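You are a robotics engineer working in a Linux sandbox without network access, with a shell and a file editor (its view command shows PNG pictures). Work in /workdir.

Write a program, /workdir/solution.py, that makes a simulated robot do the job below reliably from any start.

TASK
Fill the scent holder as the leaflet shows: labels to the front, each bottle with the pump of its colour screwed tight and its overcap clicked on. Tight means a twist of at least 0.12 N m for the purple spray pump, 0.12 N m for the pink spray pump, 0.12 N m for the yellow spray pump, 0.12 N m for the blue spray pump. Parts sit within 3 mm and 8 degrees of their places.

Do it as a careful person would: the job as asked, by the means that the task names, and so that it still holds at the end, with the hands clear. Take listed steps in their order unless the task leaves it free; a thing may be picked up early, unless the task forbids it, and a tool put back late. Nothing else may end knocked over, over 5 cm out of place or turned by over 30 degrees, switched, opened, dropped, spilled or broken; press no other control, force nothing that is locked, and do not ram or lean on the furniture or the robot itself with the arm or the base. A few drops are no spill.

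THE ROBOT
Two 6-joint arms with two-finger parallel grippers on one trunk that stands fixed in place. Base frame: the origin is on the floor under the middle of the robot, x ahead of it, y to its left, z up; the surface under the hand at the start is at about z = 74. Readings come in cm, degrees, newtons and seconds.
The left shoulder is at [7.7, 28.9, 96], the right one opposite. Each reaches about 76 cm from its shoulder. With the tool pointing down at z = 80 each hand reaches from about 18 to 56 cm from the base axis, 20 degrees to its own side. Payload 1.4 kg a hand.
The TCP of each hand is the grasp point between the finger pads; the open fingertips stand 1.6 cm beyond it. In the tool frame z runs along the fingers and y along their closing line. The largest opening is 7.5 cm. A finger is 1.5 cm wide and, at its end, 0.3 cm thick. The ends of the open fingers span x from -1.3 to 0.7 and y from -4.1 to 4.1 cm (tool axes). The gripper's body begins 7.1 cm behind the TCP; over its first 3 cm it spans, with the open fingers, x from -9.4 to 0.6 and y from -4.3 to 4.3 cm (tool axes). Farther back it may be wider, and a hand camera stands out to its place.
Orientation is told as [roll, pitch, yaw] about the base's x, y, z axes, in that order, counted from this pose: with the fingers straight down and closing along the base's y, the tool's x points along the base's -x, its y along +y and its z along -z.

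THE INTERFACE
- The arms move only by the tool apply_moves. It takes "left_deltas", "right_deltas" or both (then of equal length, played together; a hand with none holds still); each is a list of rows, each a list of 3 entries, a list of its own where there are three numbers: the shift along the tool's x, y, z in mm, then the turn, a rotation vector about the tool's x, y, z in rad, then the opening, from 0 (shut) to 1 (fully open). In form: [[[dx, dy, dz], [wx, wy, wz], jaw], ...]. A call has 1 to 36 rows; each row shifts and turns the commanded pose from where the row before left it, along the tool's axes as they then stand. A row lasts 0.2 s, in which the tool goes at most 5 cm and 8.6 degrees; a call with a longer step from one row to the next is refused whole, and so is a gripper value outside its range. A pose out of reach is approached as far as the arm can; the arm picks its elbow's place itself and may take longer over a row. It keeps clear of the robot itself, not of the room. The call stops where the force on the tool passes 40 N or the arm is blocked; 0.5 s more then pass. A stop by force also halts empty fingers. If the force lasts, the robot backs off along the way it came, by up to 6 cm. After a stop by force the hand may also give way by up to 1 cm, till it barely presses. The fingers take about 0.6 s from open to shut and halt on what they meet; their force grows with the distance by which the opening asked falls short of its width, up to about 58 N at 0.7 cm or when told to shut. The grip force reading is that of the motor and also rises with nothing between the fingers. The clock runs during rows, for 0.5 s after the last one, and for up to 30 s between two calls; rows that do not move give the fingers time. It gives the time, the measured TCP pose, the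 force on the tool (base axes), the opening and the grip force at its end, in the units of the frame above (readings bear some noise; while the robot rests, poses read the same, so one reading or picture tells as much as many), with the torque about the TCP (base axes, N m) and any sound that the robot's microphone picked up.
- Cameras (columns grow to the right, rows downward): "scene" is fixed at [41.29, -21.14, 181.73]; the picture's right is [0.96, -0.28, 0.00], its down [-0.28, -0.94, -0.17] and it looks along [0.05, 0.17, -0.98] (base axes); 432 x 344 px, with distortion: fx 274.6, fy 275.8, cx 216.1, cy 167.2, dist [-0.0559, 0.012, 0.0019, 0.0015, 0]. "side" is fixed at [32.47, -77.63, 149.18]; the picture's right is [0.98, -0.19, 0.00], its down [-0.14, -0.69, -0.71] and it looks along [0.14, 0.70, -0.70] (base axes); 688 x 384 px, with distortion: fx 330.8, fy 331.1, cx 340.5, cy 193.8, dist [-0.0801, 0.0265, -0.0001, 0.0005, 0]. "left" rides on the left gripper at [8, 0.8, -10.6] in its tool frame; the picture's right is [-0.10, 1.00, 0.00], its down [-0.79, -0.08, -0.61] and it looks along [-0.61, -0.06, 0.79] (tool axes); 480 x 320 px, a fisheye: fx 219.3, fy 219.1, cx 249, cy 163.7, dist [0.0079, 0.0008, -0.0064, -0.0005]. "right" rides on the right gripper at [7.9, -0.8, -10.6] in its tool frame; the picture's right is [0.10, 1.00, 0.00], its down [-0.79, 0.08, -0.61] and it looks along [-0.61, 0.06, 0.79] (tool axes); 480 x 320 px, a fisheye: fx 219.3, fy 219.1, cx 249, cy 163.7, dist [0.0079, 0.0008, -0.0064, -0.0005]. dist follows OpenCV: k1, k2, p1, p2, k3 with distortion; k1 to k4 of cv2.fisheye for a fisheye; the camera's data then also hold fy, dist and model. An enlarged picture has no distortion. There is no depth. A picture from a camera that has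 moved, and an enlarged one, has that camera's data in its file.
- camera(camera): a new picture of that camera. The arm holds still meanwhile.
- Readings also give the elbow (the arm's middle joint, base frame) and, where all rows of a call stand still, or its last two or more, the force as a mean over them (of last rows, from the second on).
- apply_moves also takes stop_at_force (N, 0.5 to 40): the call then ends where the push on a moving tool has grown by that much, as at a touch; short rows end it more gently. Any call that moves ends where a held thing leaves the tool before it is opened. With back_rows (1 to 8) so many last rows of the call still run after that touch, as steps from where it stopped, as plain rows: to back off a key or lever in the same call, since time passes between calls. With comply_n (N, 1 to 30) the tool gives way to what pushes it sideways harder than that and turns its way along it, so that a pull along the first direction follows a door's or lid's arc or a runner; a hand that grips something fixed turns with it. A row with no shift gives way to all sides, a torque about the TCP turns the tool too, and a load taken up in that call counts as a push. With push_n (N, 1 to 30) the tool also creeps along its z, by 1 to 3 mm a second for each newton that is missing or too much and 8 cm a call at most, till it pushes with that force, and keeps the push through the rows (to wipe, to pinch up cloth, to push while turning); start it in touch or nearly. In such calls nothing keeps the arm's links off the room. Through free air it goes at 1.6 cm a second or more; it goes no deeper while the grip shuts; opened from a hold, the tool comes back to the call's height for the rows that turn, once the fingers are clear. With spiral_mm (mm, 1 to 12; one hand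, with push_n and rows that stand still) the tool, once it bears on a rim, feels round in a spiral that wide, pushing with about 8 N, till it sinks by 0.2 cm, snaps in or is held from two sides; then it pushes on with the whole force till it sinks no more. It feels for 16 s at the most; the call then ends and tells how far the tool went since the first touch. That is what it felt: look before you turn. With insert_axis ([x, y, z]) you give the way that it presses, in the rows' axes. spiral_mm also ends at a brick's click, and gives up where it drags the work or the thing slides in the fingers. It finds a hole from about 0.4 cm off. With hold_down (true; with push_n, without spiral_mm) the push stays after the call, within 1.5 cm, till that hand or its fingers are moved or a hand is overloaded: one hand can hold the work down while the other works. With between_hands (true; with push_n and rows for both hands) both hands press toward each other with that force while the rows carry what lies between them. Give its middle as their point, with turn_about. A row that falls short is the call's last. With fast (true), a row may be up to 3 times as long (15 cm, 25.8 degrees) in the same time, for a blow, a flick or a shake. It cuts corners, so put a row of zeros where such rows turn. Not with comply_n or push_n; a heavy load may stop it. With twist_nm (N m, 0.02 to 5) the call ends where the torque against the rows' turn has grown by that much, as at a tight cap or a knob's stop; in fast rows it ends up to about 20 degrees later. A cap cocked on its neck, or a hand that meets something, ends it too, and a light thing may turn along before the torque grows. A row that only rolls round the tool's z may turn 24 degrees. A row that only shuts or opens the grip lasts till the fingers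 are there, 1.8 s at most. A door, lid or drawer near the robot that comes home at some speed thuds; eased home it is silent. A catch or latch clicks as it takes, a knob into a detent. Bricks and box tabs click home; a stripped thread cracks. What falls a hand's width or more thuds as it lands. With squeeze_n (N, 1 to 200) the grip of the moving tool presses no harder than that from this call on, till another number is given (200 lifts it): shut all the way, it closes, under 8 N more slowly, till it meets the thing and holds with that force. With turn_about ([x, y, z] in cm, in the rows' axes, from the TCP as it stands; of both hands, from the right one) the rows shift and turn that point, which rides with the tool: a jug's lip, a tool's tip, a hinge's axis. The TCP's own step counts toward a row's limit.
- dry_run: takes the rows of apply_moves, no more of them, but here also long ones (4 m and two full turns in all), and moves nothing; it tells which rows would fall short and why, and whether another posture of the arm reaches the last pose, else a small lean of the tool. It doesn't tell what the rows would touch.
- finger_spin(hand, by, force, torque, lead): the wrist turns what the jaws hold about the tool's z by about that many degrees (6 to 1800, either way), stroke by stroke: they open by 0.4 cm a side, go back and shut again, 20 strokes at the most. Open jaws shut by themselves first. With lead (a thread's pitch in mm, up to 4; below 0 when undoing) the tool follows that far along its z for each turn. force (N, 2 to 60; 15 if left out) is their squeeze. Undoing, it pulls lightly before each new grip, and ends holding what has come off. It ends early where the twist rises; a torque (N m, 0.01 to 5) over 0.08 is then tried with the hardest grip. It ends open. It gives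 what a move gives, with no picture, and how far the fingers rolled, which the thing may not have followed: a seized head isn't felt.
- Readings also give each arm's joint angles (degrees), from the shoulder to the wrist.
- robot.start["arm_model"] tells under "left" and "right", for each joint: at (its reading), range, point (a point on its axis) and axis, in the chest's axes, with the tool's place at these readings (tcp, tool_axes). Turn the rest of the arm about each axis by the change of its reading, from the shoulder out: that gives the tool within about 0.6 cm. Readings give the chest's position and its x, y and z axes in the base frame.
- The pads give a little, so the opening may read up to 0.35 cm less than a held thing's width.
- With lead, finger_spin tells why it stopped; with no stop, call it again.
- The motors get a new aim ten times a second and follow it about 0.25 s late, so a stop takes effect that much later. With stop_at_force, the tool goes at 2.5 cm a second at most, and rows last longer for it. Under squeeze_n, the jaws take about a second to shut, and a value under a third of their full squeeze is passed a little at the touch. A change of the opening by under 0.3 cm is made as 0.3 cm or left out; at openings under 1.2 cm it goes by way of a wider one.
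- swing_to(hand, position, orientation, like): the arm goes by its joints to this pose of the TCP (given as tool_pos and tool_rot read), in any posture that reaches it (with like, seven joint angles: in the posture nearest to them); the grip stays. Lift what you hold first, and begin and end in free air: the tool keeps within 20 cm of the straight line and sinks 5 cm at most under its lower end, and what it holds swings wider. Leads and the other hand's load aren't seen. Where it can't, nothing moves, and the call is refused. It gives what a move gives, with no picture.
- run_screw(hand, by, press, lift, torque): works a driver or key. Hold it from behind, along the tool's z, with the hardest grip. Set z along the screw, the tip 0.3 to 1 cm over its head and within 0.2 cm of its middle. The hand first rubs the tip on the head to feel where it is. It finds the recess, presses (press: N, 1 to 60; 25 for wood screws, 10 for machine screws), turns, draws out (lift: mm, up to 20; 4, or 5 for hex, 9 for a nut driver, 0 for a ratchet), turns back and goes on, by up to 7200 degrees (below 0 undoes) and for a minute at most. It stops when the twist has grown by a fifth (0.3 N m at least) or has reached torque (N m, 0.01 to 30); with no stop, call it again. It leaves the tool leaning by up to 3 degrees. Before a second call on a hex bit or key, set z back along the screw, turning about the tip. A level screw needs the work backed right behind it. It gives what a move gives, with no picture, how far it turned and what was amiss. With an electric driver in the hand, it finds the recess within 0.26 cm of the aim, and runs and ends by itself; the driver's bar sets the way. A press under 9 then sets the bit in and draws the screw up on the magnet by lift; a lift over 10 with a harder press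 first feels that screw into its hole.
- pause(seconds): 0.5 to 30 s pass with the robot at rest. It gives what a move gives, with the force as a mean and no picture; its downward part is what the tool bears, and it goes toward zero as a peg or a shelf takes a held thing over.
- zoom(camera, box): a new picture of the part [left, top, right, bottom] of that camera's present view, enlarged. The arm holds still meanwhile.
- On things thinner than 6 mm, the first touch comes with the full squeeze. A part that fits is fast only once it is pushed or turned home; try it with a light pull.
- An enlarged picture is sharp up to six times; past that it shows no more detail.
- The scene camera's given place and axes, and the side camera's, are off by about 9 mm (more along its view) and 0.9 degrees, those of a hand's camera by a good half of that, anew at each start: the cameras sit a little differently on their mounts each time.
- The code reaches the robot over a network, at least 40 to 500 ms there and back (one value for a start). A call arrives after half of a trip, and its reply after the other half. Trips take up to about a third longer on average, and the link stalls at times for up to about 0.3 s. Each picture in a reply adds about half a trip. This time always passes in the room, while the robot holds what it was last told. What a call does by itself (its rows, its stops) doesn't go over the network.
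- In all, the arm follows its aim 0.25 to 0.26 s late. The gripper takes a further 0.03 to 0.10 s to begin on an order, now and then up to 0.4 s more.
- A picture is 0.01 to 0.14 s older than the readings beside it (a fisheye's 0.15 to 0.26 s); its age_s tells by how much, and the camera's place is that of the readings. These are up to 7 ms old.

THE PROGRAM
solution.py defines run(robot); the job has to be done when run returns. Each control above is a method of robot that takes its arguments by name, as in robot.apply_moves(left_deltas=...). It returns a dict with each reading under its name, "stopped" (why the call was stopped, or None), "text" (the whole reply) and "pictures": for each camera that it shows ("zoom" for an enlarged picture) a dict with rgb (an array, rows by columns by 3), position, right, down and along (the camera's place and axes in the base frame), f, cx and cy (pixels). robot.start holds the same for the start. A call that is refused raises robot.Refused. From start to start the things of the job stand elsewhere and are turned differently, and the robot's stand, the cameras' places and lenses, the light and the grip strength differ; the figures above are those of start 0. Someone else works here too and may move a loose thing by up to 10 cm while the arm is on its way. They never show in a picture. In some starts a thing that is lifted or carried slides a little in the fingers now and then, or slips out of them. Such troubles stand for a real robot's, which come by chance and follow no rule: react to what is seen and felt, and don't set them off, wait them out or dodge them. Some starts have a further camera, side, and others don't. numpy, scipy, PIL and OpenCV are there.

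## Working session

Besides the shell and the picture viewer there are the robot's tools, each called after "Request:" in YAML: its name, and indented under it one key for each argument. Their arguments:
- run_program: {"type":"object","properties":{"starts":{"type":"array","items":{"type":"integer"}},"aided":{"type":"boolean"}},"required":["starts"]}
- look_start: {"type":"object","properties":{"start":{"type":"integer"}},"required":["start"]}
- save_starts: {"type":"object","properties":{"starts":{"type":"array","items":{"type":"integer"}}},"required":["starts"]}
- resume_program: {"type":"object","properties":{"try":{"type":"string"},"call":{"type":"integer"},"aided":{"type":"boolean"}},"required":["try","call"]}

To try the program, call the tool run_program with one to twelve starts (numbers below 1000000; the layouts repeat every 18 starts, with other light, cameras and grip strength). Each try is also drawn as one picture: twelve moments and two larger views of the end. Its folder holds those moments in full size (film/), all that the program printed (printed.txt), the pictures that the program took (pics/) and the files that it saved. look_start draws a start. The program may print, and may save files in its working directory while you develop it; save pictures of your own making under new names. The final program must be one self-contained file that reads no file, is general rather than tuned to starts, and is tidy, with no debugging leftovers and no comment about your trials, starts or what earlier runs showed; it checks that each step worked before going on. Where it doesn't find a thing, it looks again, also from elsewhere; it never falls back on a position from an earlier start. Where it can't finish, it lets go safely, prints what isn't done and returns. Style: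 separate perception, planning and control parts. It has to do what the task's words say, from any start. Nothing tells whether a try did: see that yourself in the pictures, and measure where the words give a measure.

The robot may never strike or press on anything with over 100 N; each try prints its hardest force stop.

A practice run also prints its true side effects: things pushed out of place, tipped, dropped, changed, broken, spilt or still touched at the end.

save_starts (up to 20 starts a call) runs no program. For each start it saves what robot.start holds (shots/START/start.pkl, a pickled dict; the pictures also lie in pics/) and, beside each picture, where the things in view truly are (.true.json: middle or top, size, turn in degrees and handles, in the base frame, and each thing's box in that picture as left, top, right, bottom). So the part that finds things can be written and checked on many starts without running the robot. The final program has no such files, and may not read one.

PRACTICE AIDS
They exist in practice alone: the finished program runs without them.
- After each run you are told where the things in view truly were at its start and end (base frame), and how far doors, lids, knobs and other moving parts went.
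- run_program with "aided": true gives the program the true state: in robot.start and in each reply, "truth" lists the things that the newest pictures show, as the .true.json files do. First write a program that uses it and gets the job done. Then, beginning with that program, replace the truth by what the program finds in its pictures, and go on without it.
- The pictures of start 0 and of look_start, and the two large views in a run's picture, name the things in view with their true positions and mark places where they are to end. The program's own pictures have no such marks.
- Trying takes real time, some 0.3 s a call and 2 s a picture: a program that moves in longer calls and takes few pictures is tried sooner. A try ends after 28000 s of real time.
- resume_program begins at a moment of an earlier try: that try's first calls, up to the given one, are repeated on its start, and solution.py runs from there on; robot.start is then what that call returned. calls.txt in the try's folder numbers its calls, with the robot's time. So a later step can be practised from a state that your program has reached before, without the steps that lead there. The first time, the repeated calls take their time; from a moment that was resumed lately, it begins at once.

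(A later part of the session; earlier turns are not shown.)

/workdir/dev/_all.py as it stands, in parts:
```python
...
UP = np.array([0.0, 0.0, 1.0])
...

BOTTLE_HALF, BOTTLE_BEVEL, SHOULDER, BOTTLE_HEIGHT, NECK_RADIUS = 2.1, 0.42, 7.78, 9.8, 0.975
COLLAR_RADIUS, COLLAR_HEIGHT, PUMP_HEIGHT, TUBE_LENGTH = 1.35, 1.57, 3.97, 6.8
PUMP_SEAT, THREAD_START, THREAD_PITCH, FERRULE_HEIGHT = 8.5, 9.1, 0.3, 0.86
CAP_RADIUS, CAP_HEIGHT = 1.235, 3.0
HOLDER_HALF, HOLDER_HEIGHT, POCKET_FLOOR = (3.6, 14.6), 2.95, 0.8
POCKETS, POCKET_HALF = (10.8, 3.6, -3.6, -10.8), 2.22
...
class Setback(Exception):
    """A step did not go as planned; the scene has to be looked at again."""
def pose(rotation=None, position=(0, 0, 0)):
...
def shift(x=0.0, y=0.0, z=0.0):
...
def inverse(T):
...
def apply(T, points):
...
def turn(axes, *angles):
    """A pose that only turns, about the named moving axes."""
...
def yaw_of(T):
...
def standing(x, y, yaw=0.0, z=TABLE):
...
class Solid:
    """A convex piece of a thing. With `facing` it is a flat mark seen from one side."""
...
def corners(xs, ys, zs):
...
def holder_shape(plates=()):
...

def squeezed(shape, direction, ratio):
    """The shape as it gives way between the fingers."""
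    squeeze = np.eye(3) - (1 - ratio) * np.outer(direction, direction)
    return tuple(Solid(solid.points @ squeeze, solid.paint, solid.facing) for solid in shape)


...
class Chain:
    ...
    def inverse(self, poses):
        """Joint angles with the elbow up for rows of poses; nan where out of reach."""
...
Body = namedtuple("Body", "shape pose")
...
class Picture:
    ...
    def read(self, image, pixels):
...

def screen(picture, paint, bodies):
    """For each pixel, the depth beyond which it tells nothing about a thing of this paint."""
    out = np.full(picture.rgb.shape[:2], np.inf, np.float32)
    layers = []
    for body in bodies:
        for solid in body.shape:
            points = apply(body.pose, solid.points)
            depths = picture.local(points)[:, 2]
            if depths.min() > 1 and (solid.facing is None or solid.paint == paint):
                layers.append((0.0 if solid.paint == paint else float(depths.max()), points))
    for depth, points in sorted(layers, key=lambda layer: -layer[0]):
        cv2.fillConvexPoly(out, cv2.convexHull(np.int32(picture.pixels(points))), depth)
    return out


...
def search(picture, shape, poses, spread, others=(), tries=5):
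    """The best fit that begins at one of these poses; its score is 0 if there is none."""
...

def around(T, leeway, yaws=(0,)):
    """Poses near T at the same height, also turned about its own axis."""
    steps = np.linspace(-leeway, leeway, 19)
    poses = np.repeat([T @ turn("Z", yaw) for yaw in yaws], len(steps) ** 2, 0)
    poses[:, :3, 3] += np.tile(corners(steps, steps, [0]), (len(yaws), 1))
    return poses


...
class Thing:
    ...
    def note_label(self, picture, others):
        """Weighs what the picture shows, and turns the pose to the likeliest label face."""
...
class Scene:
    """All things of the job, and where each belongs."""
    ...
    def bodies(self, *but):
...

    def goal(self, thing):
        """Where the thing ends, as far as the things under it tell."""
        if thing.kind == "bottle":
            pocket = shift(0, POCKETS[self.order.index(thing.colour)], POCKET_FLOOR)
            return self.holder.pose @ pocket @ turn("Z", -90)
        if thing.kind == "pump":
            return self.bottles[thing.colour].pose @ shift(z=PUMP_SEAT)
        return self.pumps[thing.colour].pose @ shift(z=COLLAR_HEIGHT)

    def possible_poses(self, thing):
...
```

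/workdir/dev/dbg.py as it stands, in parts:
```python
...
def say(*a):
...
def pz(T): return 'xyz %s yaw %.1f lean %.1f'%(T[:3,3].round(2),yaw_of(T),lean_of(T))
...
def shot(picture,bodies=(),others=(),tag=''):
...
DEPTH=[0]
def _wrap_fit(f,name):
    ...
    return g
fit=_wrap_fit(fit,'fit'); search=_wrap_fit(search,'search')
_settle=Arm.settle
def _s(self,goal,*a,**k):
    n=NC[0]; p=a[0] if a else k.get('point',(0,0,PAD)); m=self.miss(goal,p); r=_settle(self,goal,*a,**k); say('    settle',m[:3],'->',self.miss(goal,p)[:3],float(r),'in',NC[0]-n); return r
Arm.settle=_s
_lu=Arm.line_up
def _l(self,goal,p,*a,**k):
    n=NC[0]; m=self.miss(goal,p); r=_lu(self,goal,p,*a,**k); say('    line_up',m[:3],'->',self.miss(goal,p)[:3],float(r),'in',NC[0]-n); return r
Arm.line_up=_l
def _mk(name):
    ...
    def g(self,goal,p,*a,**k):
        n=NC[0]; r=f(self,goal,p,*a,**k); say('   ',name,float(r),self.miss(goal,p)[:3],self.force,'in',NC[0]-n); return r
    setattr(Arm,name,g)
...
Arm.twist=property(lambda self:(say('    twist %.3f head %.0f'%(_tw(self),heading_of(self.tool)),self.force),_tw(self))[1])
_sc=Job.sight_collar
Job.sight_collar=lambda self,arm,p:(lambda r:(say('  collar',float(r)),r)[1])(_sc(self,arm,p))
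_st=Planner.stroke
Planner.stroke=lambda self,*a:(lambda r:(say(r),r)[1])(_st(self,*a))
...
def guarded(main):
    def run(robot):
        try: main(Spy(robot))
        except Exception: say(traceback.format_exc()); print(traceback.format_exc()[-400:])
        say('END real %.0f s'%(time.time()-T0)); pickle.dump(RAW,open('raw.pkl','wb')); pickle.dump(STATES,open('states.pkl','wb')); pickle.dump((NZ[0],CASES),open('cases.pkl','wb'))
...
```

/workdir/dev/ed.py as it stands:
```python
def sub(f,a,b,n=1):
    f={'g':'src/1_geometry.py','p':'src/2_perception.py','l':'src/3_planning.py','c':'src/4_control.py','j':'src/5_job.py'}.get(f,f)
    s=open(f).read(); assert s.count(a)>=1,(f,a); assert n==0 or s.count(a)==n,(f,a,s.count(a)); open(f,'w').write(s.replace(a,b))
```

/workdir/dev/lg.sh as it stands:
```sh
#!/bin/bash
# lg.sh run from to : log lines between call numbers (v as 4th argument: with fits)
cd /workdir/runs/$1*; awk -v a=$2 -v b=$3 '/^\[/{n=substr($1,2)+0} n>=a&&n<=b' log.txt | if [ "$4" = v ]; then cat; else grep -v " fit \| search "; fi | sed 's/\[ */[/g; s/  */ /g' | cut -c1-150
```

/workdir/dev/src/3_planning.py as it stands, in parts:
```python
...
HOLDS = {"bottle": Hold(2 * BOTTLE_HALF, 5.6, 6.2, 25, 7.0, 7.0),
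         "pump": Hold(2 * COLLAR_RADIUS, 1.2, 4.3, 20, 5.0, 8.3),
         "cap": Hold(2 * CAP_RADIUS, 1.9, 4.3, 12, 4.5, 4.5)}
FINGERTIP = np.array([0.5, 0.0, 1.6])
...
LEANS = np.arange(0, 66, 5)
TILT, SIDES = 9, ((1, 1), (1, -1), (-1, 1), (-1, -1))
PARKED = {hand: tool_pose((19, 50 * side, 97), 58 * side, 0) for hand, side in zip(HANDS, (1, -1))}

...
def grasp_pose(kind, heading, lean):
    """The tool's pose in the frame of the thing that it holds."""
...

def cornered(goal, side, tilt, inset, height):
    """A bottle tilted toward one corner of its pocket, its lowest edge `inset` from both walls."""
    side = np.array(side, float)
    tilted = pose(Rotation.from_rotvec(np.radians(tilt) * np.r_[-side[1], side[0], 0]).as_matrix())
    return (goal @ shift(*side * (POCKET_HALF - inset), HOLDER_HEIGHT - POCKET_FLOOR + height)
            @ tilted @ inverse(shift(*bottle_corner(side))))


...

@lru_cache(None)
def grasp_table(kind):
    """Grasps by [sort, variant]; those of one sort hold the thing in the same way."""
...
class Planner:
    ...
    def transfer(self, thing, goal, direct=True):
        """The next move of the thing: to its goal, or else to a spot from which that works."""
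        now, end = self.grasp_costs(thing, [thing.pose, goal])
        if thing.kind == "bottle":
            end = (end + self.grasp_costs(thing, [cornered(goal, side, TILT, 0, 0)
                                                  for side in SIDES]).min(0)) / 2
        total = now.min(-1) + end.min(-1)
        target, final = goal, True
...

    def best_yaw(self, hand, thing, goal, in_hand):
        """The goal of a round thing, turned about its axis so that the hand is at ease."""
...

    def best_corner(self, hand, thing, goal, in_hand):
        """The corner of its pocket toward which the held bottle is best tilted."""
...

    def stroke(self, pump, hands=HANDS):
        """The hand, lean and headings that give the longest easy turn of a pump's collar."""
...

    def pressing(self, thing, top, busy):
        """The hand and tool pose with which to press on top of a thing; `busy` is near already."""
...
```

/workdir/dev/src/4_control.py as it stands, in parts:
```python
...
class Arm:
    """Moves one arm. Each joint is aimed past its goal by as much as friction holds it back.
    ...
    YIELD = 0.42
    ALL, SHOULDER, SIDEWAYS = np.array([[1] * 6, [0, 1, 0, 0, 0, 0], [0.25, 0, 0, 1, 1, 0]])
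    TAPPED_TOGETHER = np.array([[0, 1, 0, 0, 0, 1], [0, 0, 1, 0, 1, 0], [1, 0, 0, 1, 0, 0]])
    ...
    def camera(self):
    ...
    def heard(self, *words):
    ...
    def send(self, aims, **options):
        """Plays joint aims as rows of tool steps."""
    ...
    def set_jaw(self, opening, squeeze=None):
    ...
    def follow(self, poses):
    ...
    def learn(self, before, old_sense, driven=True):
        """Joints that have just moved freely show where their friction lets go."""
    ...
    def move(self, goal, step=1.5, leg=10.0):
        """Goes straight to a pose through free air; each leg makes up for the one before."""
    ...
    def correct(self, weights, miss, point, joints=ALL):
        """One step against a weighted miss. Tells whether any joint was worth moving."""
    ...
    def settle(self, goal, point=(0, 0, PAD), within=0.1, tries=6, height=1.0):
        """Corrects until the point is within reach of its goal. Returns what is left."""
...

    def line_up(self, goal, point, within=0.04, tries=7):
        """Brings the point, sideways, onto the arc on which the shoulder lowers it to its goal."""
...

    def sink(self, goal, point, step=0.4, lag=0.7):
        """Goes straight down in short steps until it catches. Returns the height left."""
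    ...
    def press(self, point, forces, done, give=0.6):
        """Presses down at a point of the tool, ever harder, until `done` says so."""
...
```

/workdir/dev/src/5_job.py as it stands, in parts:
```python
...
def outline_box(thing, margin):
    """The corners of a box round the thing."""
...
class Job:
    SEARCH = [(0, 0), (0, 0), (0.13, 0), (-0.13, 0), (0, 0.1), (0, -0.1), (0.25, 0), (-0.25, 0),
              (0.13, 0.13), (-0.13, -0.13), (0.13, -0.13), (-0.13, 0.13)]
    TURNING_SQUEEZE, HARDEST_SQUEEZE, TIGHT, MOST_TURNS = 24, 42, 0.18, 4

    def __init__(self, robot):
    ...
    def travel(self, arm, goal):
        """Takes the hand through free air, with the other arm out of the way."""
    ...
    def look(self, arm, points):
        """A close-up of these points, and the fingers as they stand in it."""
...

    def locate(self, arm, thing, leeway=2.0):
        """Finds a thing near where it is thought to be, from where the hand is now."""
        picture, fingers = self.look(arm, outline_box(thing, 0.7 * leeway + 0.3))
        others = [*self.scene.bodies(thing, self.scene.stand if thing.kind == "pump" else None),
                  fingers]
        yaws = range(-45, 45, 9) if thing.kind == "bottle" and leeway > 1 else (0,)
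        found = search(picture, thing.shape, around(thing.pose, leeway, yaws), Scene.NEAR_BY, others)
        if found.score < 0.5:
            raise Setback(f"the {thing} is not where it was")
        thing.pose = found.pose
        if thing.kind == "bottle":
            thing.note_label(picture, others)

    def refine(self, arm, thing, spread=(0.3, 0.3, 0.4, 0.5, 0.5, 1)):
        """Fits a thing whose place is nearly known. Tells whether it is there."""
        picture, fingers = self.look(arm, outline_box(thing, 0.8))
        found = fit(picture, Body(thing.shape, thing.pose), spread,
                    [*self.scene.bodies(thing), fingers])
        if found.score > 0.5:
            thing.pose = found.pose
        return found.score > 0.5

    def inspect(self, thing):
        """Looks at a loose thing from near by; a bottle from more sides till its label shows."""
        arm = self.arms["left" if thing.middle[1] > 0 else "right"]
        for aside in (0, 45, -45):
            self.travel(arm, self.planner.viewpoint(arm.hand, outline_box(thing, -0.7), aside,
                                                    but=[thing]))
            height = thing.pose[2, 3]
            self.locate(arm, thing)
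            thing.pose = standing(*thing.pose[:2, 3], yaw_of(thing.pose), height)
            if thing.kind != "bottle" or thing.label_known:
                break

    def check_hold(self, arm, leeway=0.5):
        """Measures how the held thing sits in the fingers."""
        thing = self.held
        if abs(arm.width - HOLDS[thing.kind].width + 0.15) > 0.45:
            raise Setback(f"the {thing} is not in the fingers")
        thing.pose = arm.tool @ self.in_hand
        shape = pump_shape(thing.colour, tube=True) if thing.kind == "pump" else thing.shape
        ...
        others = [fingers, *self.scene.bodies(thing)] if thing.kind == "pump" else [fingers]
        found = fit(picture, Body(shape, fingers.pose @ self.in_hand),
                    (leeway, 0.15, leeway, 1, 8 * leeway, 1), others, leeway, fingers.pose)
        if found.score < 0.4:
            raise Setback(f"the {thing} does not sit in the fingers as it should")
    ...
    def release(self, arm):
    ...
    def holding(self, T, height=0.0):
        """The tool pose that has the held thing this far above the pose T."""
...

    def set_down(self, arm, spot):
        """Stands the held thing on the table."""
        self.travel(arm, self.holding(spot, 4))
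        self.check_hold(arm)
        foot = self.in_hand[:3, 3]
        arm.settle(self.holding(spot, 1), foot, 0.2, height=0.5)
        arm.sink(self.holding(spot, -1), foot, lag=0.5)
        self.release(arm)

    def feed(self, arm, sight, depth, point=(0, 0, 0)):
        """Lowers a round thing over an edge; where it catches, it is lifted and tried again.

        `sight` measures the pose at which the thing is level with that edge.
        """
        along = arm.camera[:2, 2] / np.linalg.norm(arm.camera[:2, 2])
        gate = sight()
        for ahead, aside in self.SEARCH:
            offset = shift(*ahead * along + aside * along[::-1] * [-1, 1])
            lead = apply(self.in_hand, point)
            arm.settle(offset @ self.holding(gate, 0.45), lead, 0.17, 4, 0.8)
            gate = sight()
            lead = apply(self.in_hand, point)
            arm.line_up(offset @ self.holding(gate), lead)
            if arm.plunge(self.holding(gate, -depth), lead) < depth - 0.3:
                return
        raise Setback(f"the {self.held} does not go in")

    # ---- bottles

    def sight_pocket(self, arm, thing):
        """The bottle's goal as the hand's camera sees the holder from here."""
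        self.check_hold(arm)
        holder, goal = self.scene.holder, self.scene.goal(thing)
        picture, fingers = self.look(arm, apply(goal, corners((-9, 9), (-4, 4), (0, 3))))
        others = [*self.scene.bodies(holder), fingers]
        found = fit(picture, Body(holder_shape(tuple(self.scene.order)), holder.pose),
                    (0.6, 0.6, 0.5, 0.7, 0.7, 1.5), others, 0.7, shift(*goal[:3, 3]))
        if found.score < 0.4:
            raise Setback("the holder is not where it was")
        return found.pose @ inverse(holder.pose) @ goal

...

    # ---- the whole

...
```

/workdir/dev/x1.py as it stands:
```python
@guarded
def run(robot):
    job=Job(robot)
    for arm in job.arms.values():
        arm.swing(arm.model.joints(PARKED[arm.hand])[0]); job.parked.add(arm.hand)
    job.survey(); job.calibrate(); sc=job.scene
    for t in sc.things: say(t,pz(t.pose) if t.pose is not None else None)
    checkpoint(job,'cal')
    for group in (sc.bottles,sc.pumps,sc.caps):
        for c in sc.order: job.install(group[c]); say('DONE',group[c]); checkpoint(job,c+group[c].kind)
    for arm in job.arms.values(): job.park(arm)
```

```bash
cd /workdir/dev; R=../runs; python3 mont.py 4 0.9 $R/036_start1/o0220*.jpg $R/036_start3/o034[12]*.jpg $R/036_start5/o031[01]*.jpg $R/036_start4/o08[56][09]*.jpg; ./lg.sh 036_start4 790 860 v | grep -v "twist\|settle" | cut -c1-100; grep -h "collar" $R/036_start4/log.txt | awk '{printf "%s%s ", $1,$4}'
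```

```text
[790 1455s] screw blue pump
[790 1455s] Stroke(hand='right', lean=15, first=np.int64(125), last=np.int64(-75))
[790 1455s] go right xyz [48.4 -11.3 90.8] head 125 lean 15
[792 1460s] search blue 0.75 xyz [48.09 -11.12 74.74] yaw -89.0 lean 0.0
[793 1460s] fit blue 0.94 xyz [48.08 -11.14 83.81] yaw -0.0 lean 0.2
[793 1460s] collar 0.57
[798 1468s] search blue 0.80 xyz [48.25 -11.28 74.82] yaw -89.2 lean 0.1
[799 1468s] fit blue 0.83 xyz [48.21 -11.31 83.88] yaw -0.0 lean 0.1
[799 1468s] collar 0.56
[816 1506s] search blue 0.79 xyz [48.33 -11.38 74.53] yaw -89.4 lean 0.2
[817 1506s] fit blue 0.90 xyz [48.25 -11.21 83.68] yaw -0.0 lean 0.3
[817 1506s] collar 0.66
[831 1541s] search blue 0.79 xyz [48.34 -11.54 74.52] yaw -90.1 lean 0.2
[832 1541s] fit blue 0.91 xyz [48.24 -11.29 83.58] yaw -0.0 lean 0.3
[832 1541s] collar 0.56
[845 1575s] search blue 0.79 xyz [48.41 -11.66 74.49] yaw -90.3 lean 0.2
[846 1575s] fit blue 0.92 xyz [48.29 -11.42 83.38] yaw -0.0 lean 0.4
[846 1575s] collar 0.39
[859 1608s] search blue 0.80 xyz [48.41 -11.66 74.5 ] yaw -90.5 lean 0.2
[860 1608s] fit blue 0.90 xyz [48.27 -11.39 83.29] yaw 0.0 lean 0.4
[860 1608s] collar 0.29
[2710.56 [2770.59 [2930.44 [3130.24 [3300.06 [341-0.07 [4260.58 [4320.59 [4440.45 [4610.31 [4760.19 [4920.06 [507-0.03 [5160.00 [6000.57 [6100.63 [6240.52 [6370.43 [6540.30 [6700.16 [6820.06 [692-0.01 [7930.57 [7990.56 [8170.66 [8320.56 [8460.39 [8600.29 
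```

View /workdir/dev/m.png

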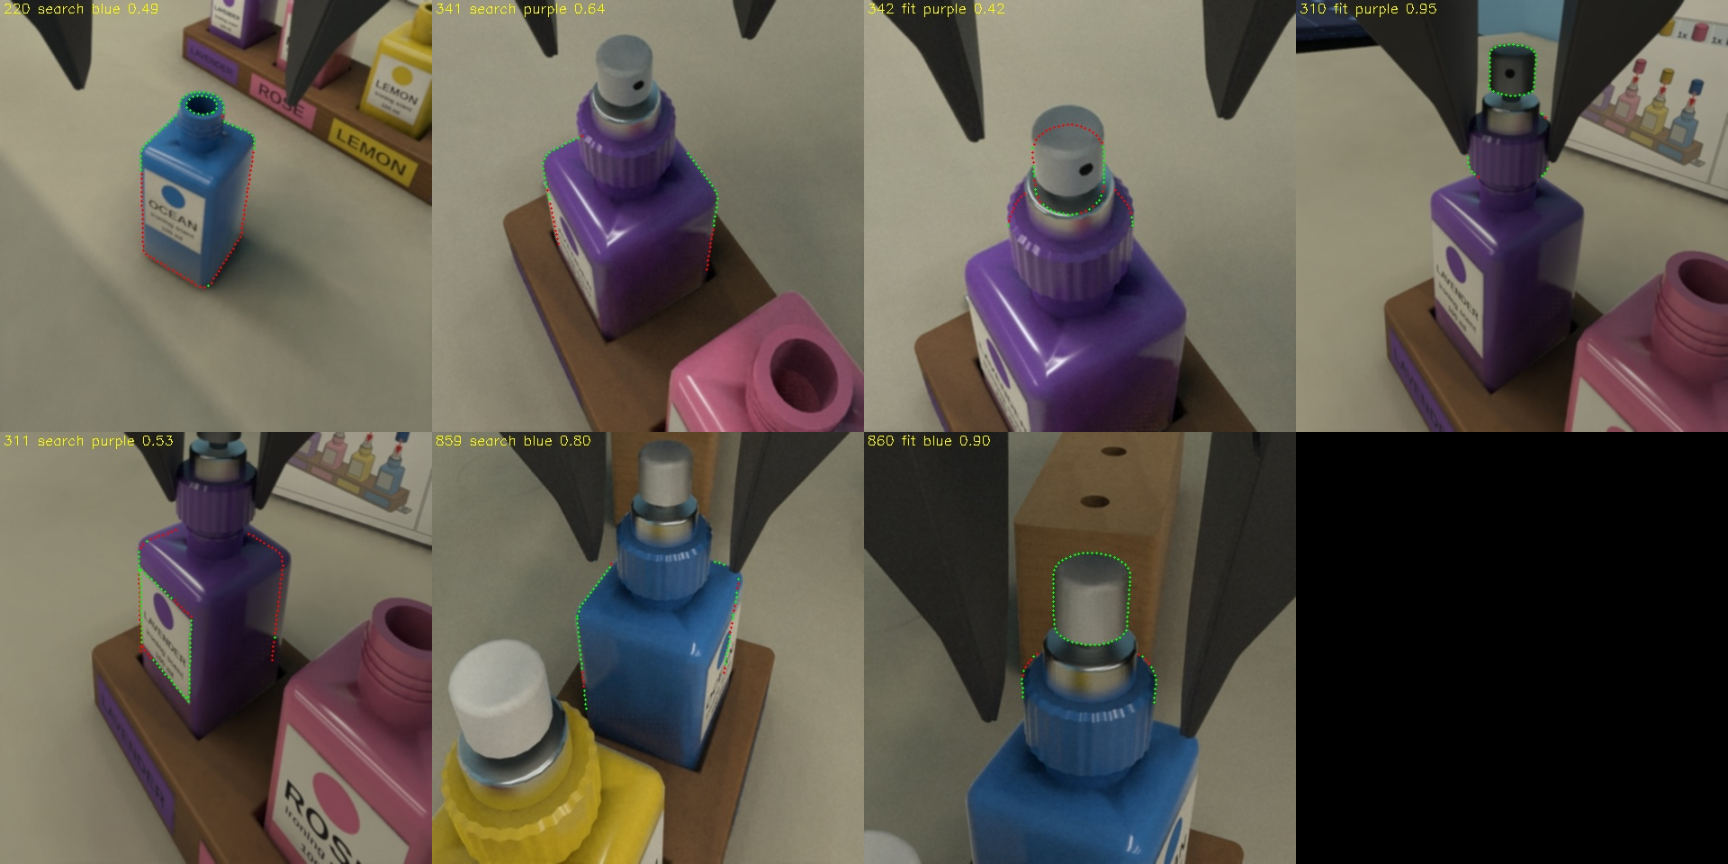

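```bash
cd /workdir/dev; cp -r src src_bak2; python3 - <<'EOF'
from ed import sub
import re
# ---- control
s=open('src/4_control.py').read()
i=s.index('    def line_up('); j=s.index('    def sink(')
s=s[:i]+'''    def line_up(self, goal, point, radius=0.0, within=0.04, tries=8):
        """Brings the point, sideways, onto the arc on which the shoulder lowers it to its goal.

        The yaw counts by as much as it shifts a corner at this radius.
        """
        for attempt in range(tries + 1):
            if self.height(goal, point) < 0.2:
                self.hoist(shift(z=0.3) @ goal, point)
            miss, slopes = self.miss(goal, point), self.slopes(point)
            weights = np.diag([1, 1, 0, 0, 0, radius])
            weights[:2, 2] = -slopes[:2, 1] / slopes[2, 1]
            left = np.linalg.norm(weights @ miss)
            if (left < within or attempt == tries
                    or not self.correct(weights, miss, point, self.SIDEWAYS)):
                return left

    def plunge(self, goal, point, lag=0.9, sense=1):
        """Lowers the point by the shoulder alone until it catches. Returns the height left."""
        rest, slope = self.q + self.bias, -self.slopes(point)[2, 1]
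        left = asked = start = sense * self.height(goal, point)
        while left > 0.05 and left - asked < lag:
            asked = min(asked, left) - 0.35
            self.send([rest + sense * self.SHOULDER * ((start - asked) / slope + self.band)] * 4)
            left = sense * self.height(goal, point)
        return left

    def hoist(self, goal, point):
        self.plunge(goal, point, 2.0, -1)
        self.send([self.q + self.bias])

'''+s[j:]
s=s.replace('[0.25, 0, 0, 1, 1, 0]','[0.25, 0, 0, 1, 1, 1]')
open('src/4_control.py','w').write(s)
# ---- geometry
sub('g','''BOTTLE_HALF, BOTTLE_BEVEL, SHOULDER, BOTTLE_HEIGHT, NECK_RADIUS = 2.1, 0.42, 7.78, 9.8, 0.975''','''BOTTLE_HALF, BOTTLE_BEVEL, SHOULDER, BOTTLE_HEIGHT, NECK_RADIUS = 2.1, 0.42, 7.78, 9.8, 0.975''')
sub('g','''def squeezed(shape''','''def raised(shape, height):
    return tuple(Solid(solid.points + height * UP, solid.paint, solid.facing) for solid in shape)


def squeezed(shape''')
# ---- perception
sub('p','''def screen(picture''','''def track(picture, body, spread, others=(), frame=None, steps=None):
    """Fits a body near its pose; while it fits badly, also from starts shifted by `steps`."""
    if steps is None:
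        steps = np.vstack([np.diag([0.5, 0.5, 0.8]), np.diag([-0.5, -0.5, -0.8])])
        steps = steps @ picture.camera[:3, :3].T
    best = fit(picture, body, spread, others, frame=frame)
    for step in steps:
        if best.score < 0.85:
            found = fit(picture, Body(body.shape, shift(*step) @ body.pose), spread, others,
                        frame=None if frame is None else shift(*step) @ frame)
            best = found if found.score > best.score + 0.03 else best
    return best


def height_on_axis(picture, shape, base, heights, others):
    """How high above a pose, and on its axis, a round thing stands; and the fit's score."""
    fits = [fit(picture, Body(shape, base @ shift(z=height)), (0.04, 0.04, 0.3, 0.1, 0.1, 0.1),
                others, 0.25) for height in heights]
    best = max(fits, key=lambda found: found.score)
    return apply(inverse(base), best.pose[:3, 3])[2], best.score


def screen(picture''')
sub('p','''def around(T, leeway, yaws=(0,)):
    """Poses near T at the same height, also turned about its own axis."""
    steps = np.linspace(-leeway, leeway, 19)
    poses = np.repeat([T @ turn("Z", yaw) for yaw in yaws], len(steps) ** 2, 0)
    poses[:, :3, 3] += np.tile(corners(steps, steps, [0]), (len(yaws), 1))
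    return poses''','''def around(T, leeway, yaws=(0,), heights=(0,)):
    """Poses near T, also turned about the vertical."""
    steps = np.linspace(-leeway, leeway, 19)
    offsets = corners(steps, steps, heights)
    poses = np.repeat([pose(turn("Z", yaw)[:3, :3] @ T[:3, :3], T[:3, 3]) for yaw in yaws],
                      len(offsets), 0)
    poses[:, :3, 3] += np.tile(offsets, (len(yaws), 1))
    return poses''')
# ---- planning: no more corner method
s=open('src/3_planning.py').read()
i=s.index('def cornered('); j=s.index('@lru_cache(None)\ndef grasp_table'); s=s[:i]+s[j:]
i=s.index('    def best_corner('); j=s.index('    def stroke('); s=s[:i]+s[j:]
i=s.index('        if thing.kind == "bottle":\n            end = '); j=s.index('        total = now.min(-1) + end.min(-1)'); s=s[:i]+s[j:]
s=s.replace('TILT, SIDES = 9, ((1, 1), (1, -1), (-1, 1), (-1, -1))\n','')
open('src/3_planning.py','w').write(s)
# ---- job
s=open('src/5_job.py').read()
i=s.index('    def locate('); j=s.index('    def inspect(')
s=s[:i]+'''    def locate(self, arm, thing, leeway=2.0):
        """Finds a loose thing near where it is thought to be, from where the hand is now."""
        picture, fingers = self.look(arm, outline_box(thing, 0.7 * leeway + 0.3))
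        others = [*self.scene.bodies(thing, self.scene.stand if thing.kind == "pump" else None),
                  fingers]
        yaws = range(-45, 45, 9) if thing.kind == "bottle" and leeway > 1 else (0,)
        found = search(picture, thing.shape, around(thing.pose, leeway, yaws), Scene.NEAR_BY, others)
        if 0 < found.score < 0.8:
            better = track(picture, Body(thing.shape, found.pose), Scene.NEAR_BY, others)
            found = better if better.score > max(found.score, 0.75) else found
        if found.score < 0.5:
            raise Setback(f"the {thing} is not where it was")
        thing.pose = found.pose
        if thing.kind == "bottle":
            thing.note_label(picture, others)

    def sight_stack(self, arm, colour, top=None):
        """The pose of a seated bottle as seen from here, and the height of its topmost part."""
        bottle, pump, cap = parts = self.scene.parts(colour)
        picture, fingers = self.look(arm, apply(bottle.pose, corners((-2.6, 2.6), (-2.6, 2.6), (2, 13.5))))
        mounted = parts[:parts.index(top or bottle) + 1]
        heights = [apply(inverse(bottle.pose), part.pose[:3, 3])[2] for part in mounted]
        others = [*self.scene.bodies(*mounted), fingers]

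        def stack(count):
            return sum((raised(part.shape, height)
                        for part, height in zip(mounted[:count], heights)), ())

        found = track(picture, Body(stack(3), bottle.pose), (0.5, 0.5, 0.4, 0.6, 0.6, 3), others,
                      bottle.pose)
        if top is not None and not top.done:
            heights[-1], score = height_on_axis(
                picture, top.shape, found.pose, self.scene.seat_height(top) + np.arange(0, 1.5, 0.28),
                [*others, Body(stack(-1), found.pose)])
            if score < 0.55:
                raise Setback(f"the {top} is not in its place")
            top.pose = bottle.pose @ shift(z=heights[-1])
            found = fit(picture, Body(stack(3), found.pose), (0.5, 0.5, 0.4, 0.4, 0.4, 3), others, 0.2)
        if found.score < 0.45:
            raise Setback(f"the {bottle} is not in its pocket")
        return found.pose, heights[-1]

'''+s[j:]
sub2=lambda a,b: s.replace(a,b) if a in s else 1/0
s=sub2('''        found = fit(picture, Body(shape, fingers.pose @ self.in_hand),
                    (leeway, 0.15, leeway, 1, 8 * leeway, 1), others, leeway, fingers.pose)
''','''        steps = corners((0, -0.5, 0.5), [0], (0, 0.5, 1.0, -0.5))[1:] @ fingers.pose[:3, :3].T
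        found = track(picture, Body(shape, fingers.pose @ self.in_hand), (0.5, 0.15, 0.5, 1, 4, 1),
                      others, fingers.pose, steps)
''')
s=sub2('def check_hold(self, arm, leeway=0.5):','def check_hold(self, arm):')
s=sub2('''    SEARCH = [(0, 0), (0, 0), (0.13, 0), (-0.13, 0), (0, 0.1), (0, -0.1), (0.25, 0), (-0.25, 0),
              (0.13, 0.13), (-0.13, -0.13), (0.13, -0.13), (-0.13, 0.13)]
    TURNING_SQUEEZE, HARDEST_SQUEEZE, TIGHT, MOST_TURNS = 24, 42, 0.18, 4
''','''    # Offsets, along and across the camera's view, at which a fit is tried.
    SEARCH = np.array([(0, 0), (0.12, 0), (-0.12, 0), (0, 0), (0.24, 0), (0.05, 0.1), (0.05, -0.1),
                       (-0.24, 0), (0.18, 0.1), (0.18, -0.1), (-0.1, 0.1), (-0.1, -0.1)])
    TURNING_SQUEEZE, HARDEST_SQUEEZE, TIGHT, MOST_TURNS = 31, 43, 0.17, 4
''')
i=s.index('    def set_down('); j=s.index('    # ---- the whole')
s=s[:i]+'''    def set_down(self, arm, spot):
        """Stands the held thing on the table."""
        thing = self.held
        self.travel(arm, self.holding(spot, 4))
        self.check_hold(arm)
        foot = self.in_hand[:3, 3]
        arm.settle(self.holding(spot, 1.3), foot, 0.2, height=0.5)
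        arm.sink(self.holding(spot, -1), foot, lag=0.5)
        self.release(arm)
        thing.pose = standing(*thing.pose[:2, 3], yaw_of(thing.pose))

    def feed(self, arm, sight, depth, point=(0, 0, 0), radius=0.0, ahead=0.0, within=0.04):
        """Lowers the held thing past an edge; where it catches, it is lifted and tried again.

        `sight` measures the pose at which the thing is level with that edge.
        """
        along = arm.camera[:2, 2] / np.linalg.norm(arm.camera[:2, 2])
        offsets = (self.SEARCH + [ahead, 0]) @ [along, along[::-1] * [-1, 1]]
        gate = sight()
        for offset in offsets:
            lead = apply(self.in_hand, point)
            if arm.height(self.holding(gate), lead) < 0.25:
                arm.hoist(self.holding(gate, 0.35), lead)
            arm.settle(shift(*offset) @ self.holding(gate, 0.5), lead, 0.22, 4, 0.6)
            gate = sight()
            lead = apply(self.in_hand, point)
            if arm.height(self.holding(gate), lead) > -0.3:
                arm.line_up(shift(*offset) @ self.holding(gate), lead, radius, within)
            if arm.plunge(self.holding(gate, -depth), lead) < depth - 0.38:
                return
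        raise Setback(f"the {self.held} does not go in")

    # ---- bottles

    def sight_pocket(self, arm, thing):
        """The bottle's goal as the hand's camera sees the holder from here."""
        self.check_hold(arm)
        holder, goal = self.scene.holder, self.scene.goal(thing)
        picture, fingers = self.look(arm, apply(goal, corners((-9, 9), (-4, 4), (0, 3))))
        found = track(picture, Body(holder_shape(tuple(self.scene.order)), holder.pose),
                      (0.6, 0.6, 0.5, 0.7, 0.7, 1.5), [*self.scene.bodies(holder), fingers],
                      shift(*goal[:3, 3]))
        if found.score < 0.4:
            raise Setback("the holder is not where it was")
        return found.pose @ inverse(holder.pose) @ goal

    def seat(self, arm, bottle):
        """Lowers the held bottle into its pocket."""
        goal, rim = self.scene.goal(bottle), HOLDER_HEIGHT - POCKET_FLOOR
        self.travel(arm, self.holding(goal, rim + 4))
        arm.move(self.holding(goal, rim + 1.3))
        goal = self.sight_pocket(arm, bottle)
        arm.settle(self.holding(goal, rim + 0.6), self.in_hand[:3, 3], 0.12, height=0.4)
        self.feed(arm, lambda: self.sight_pocket(arm, bottle) @ shift(z=rim - BOTTLE_BEVEL), 0.6,
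                  radius=3.0)
        arm.sink(self.holding(goal, -0.1), self.in_hand[:3, 3])
        self.release(arm)
        bottle.pose, bottle.placed = self.scene.goal(bottle), True

    def check_seat(self, arm, bottle):
        """Makes sure that the bottle stands on the floor of its pocket."""
        off = inverse(bottle.pose) @ self.sight_stack(arm, bottle.colour)[0]
        if np.linalg.norm(off[:3, 3]) > 1.0 or abs(yaw_of(off)) > 8:
            raise Setback(f"the {bottle} does not stand right in its pocket")

    # ---- pumps

    def sight_axis(self, arm, colour, top, height):
        """An upright pose on the bottle's axis, this high above its foot."""
        return shift(*apply(self.sight_stack(arm, colour, top)[0], (0, 0, height)))

    def insert(self, arm, pump):
        """Threads the pump's tube into the bottle and sets its collar on the thread."""
        bottle = self.scene.bottles[pump.colour]
        mouth = bottle.pose @ shift(z=BOTTLE_HEIGHT)
        mouth = self.planner.best_yaw(arm.hand, pump, mouth, self.in_hand)

        def sight(height=0.0):
            self.check_hold(arm)
            return (self.sight_axis(arm, pump.colour, None, BOTTLE_HEIGHT + height)
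                    @ pose(mouth[:3, :3]))

        self.travel(arm, self.holding(mouth, TUBE_LENGTH + 1.5))
        self.feed(arm, lambda: sight(TUBE_LENGTH), 0.9, (0, 0, -TUBE_LENGTH), within=0.12)
        arm.move(self.holding(sight(), 1.6), 0.5, 1.5)
        self.feed(arm, sight, BOTTLE_HEIGHT - THREAD_START + 0.2, ahead=0.1)
        self.release(arm)
        pump.pose, pump.placed = bottle.pose @ shift(z=THREAD_START), True

    def screw(self, pump):
        """Turns the collar stroke by stroke until it is down and the twist has clearly risen."""
        stroke = self.planner.stroke(pump)
        arm, hold = self.arms[stroke.hand], HOLDS["pump"]
        headings = np.linspace(stroke.first - 8, stroke.last, (stroke.first - stroke.last) // 25 + 2)
        feet = np.array([self.scene.bottles[pump.colour].pose[:3, 3]] * 2)
        height = pump.pose[2, 3] - feet[0, 2]

        def sight(end):
            """Notes where the bottle is seen from one end of the stroke."""
            nonlocal height
            seen, height = self.sight_stack(arm, pump.colour, pump)
            feet[end] = apply(seen, (0, 0, height)) - height * UP

        def at(heading, rise=0.0):
            share = (headings[0] - heading) / (headings[0] - headings[-1])
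            return (shift(*feet[0] + share * (feet[1] - feet[0]) + (height + rise) * UP)
                    @ grasp_pose("pump", heading, stroke.lean))

        def sweep(first, last, step, rise=0.0):
            between = np.linspace(first, last, int(abs(last - first) / step) + 2)
            arm.follow(np.array([at(heading, rise) for heading in between[1:]]))

        arm.jaw = hold.opening
        self.travel(arm, at(stroke.first, hold.rise))
        sight(slice(None))
        arm.move(at(stroke.first, 2.5))
        arm.settle(at(stroke.first, 2.5), within=0.25, height=0.3)
        arm.move(at(stroke.first), 1.0)
        sweep(stroke.first, headings[0], 4)
        free, squeeze, turned, stalls = [arm.twist], self.TURNING_SQUEEZE, 0, 0
        while turned < self.MOST_TURNS * 360:
            sight(0 if turned else slice(None))
            arm.settle(at(headings[0]), within=0.13)
            arm.set_jaw(0, squeeze)
            if abs(arm.width - hold.width + 0.15) > 0.45:
                raise Setback(f"the fingers miss the {pump}")
            twists, before = [], height
            for first, last in zip(headings, headings[1:]):
                sweep(first, last, 4, -0.1)
                twists.append(arm.twist)
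                turned += first - last
                tight = len(twists) > 1 and min(twists[-2:]) - np.median(free) > self.TIGHT
                if tight:
                    break
            arm.set_jaw(hold.opening - 0.4)
            sight([] if tight else 1)
            stalls = stalls + 1 if tight else 0
            if tight and (height < PUMP_SEAT + 0.2 or stalls > 1 and turned > 700):
                arm.move(at(last, hold.rise), 1.0, 2.6)
                pump.pose = self.scene.goal(pump)
                return
            if height > PUMP_SEAT + 0.15:
                free += twists
            elif before < PUMP_SEAT + 0.08:
                squeeze = min(squeeze + 6, self.HARDEST_SQUEEZE)
            start = arm.q
            sweep(last, headings[0], 7)
            arm.learn(start, arm.sense)
        raise Setback(f"the {pump} does not get tight")

    # ---- overcaps

    def cover(self, arm, cap):
        """Slips the cap over the pump's head and ferrule."""
        pump, head = self.scene.pumps[cap.colour], PUMP_HEIGHT - COLLAR_HEIGHT
        goal = self.planner.best_yaw(arm.hand, cap, self.scene.goal(cap), self.in_hand)

        def sight(height):
            self.check_hold(arm)
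            return (self.sight_axis(arm, cap.colour, pump, CAP_SEAT + height) @ pose(goal[:3, :3]))

        self.travel(arm, self.holding(goal, head + 2))
        self.feed(arm, lambda: sight(head), 0.7, within=0.1)
        self.feed(arm, lambda: sight(FERRULE_HEIGHT), FERRULE_HEIGHT)
        self.release(arm)
        cap.pose, cap.placed = self.scene.goal(cap), True

    def click(self, cap, busy):
        """Presses on the cap with the shut fingers until it snaps home."""
        hand, tool = self.planner.pressing(cap, apply(cap.pose, (0, 0, CAP_HEIGHT)), busy)
        arm = self.arms[hand]
        arm.jaw = HOLDS["cap"].opening
        self.travel(arm, shift(z=3) @ tool)
        seen, height = self.sight_stack(arm, cap.colour, cap)
        if height > CAP_SEAT + 0.55:
            raise Setback(f"the {cap} sits too high on its pump")
        tool = shift(*apply(seen, (0, 0, height + CAP_HEIGHT)) - apply(tool, FINGERTIP)) @ tool
        arm.set_jaw(0, 10)
        arm.move(shift(z=1.0) @ tool, 1.0)
        arm.settle(shift(z=0.6) @ tool, FINGERTIP, 0.22)
        arm.line_up(tool, FINGERTIP, within=0.1)
        arm.plunge(shift(z=-1) @ tool, FINGERTIP)
        arm.press(FINGERTIP, range(5, 33, 3), lambda: arm.heard("snap", "click"))
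        arm.move(shift(z=3) @ arm.tool, 1.0)
        if not any(arm.heard("snap", "click") for arm in self.arms.values()):
            raise Setback(f"the {cap} does not click")

'''+s[j:]
open('src/5_job.py','w').write(s)
sub('g','''CAP_RADIUS, CAP_HEIGHT = 1.235, 3.0''','''CAP_RADIUS, CAP_HEIGHT, CAP_SEAT = 1.235, 3.0, PUMP_SEAT + COLLAR_HEIGHT''')
sub('p','''    def goal(self, thing):
        """Where the thing ends, as far as the things under it tell."""
        if thing.kind == "bottle":
            pocket = shift(0, POCKETS[self.order.index(thing.colour)], POCKET_FLOOR)
            return self.holder.pose @ pocket @ turn("Z", -90)
        if thing.kind == "pump":
            return self.bottles[thing.colour].pose @ shift(z=PUMP_SEAT)
        return self.pumps[thing.colour].pose @ shift(z=COLLAR_HEIGHT)
''','''    def parts(self, colour):
        return [self.bottles[colour], self.pumps[colour], self.caps[colour]]

    @staticmethod
    def seat_height(thing):
        """How high the thing ends above the floor of its pocket."""
        return {"bottle": 0.0, "pump": PUMP_SEAT, "cap": CAP_SEAT}[thing.kind]

    def goal(self, thing):
        y = POCKETS[self.order.index(thing.colour)]
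        return self.holder.pose @ shift(0, y, POCKET_FLOOR + self.seat_height(thing)) @ turn("Z", -90)
''')
sub('dbg.py','''_sc=Job.sight_collar
Job.sight_collar=lambda self,arm,p:(lambda r:(say('  collar',float(r)),r)[1])(_sc(self,arm,p))
''','''_sc=Job.sight_stack
Job.sight_stack=lambda self,arm,*p:(lambda r:(say('  stack',float(r[1]),pz(r[0])),r)[1])(_sc(self,arm,*p))
_fd=Job.feed
def _f(self,arm,sight,depth,*a,**k):
    n=PL[0]; r=_fd(self,arm,sight,depth,*a,**k); g=sight(); m=-arm.miss(self.holding(g),self.in_hand[:3,3]); al=arm.camera[:2,2]/np.linalg.norm(arm.camera[:2,2])
    say('FED',self.held,float(depth),'tries',PL[0]-n,np.r_[m[:2]@al,m[:2]@(al[::-1]*[-1,1]),m[2]])
Job.feed=_f
''')
sub('dbg.py',"say('    line_up',","PL[0]+=1; say('    line_up',")
sub('dbg.py',"_lu=Arm.line_up\n","_lu=Arm.line_up; PL=[0]\n")
sub('dbg.py',"r=f(self,goal,p,*a,**k); say('   ',name,","r=f(self,goal,p,*a,**k); say('   ','hoist' if len(a)>1 and a[1]==-1 else name,")
sub('dbg.py',"fit=_wrap_fit(fit,'fit'); search","fit=_wrap_fit(fit,'fit'); track=_wrap_fit(track,'fit'); search")
sub('dbg.py',"_settle=Arm.settle\n","""_ha=height_on_axis
def height_on_axis(picture,shape,base,heights,others):
    DEPTH[0]+=1; r=_ha(picture,shape,base,heights,others); DEPTH[0]-=1; say('    axis fit ',float(r[0]),float(r[1])); shot(picture,[Body(shape,base@shift(z=r[0]))],others,'axis %.2f %.2f'%r); return r
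_settle=Arm.settle
""")
sub('dbg.py',"say(traceback.format_exc()); print(traceback.format_exc()[-400:])","say('EXC',[(f.name,f.lineno) for f in traceback.extract_tb(e.__traceback__) if len(f.name)>3],repr(e)); print(repr(e)[:150])")
sub('dbg.py',"except Exception: say","except Exception as e: say")
EOF
python3 build.py dbg.py x1.py
```

```text
(no output)
```

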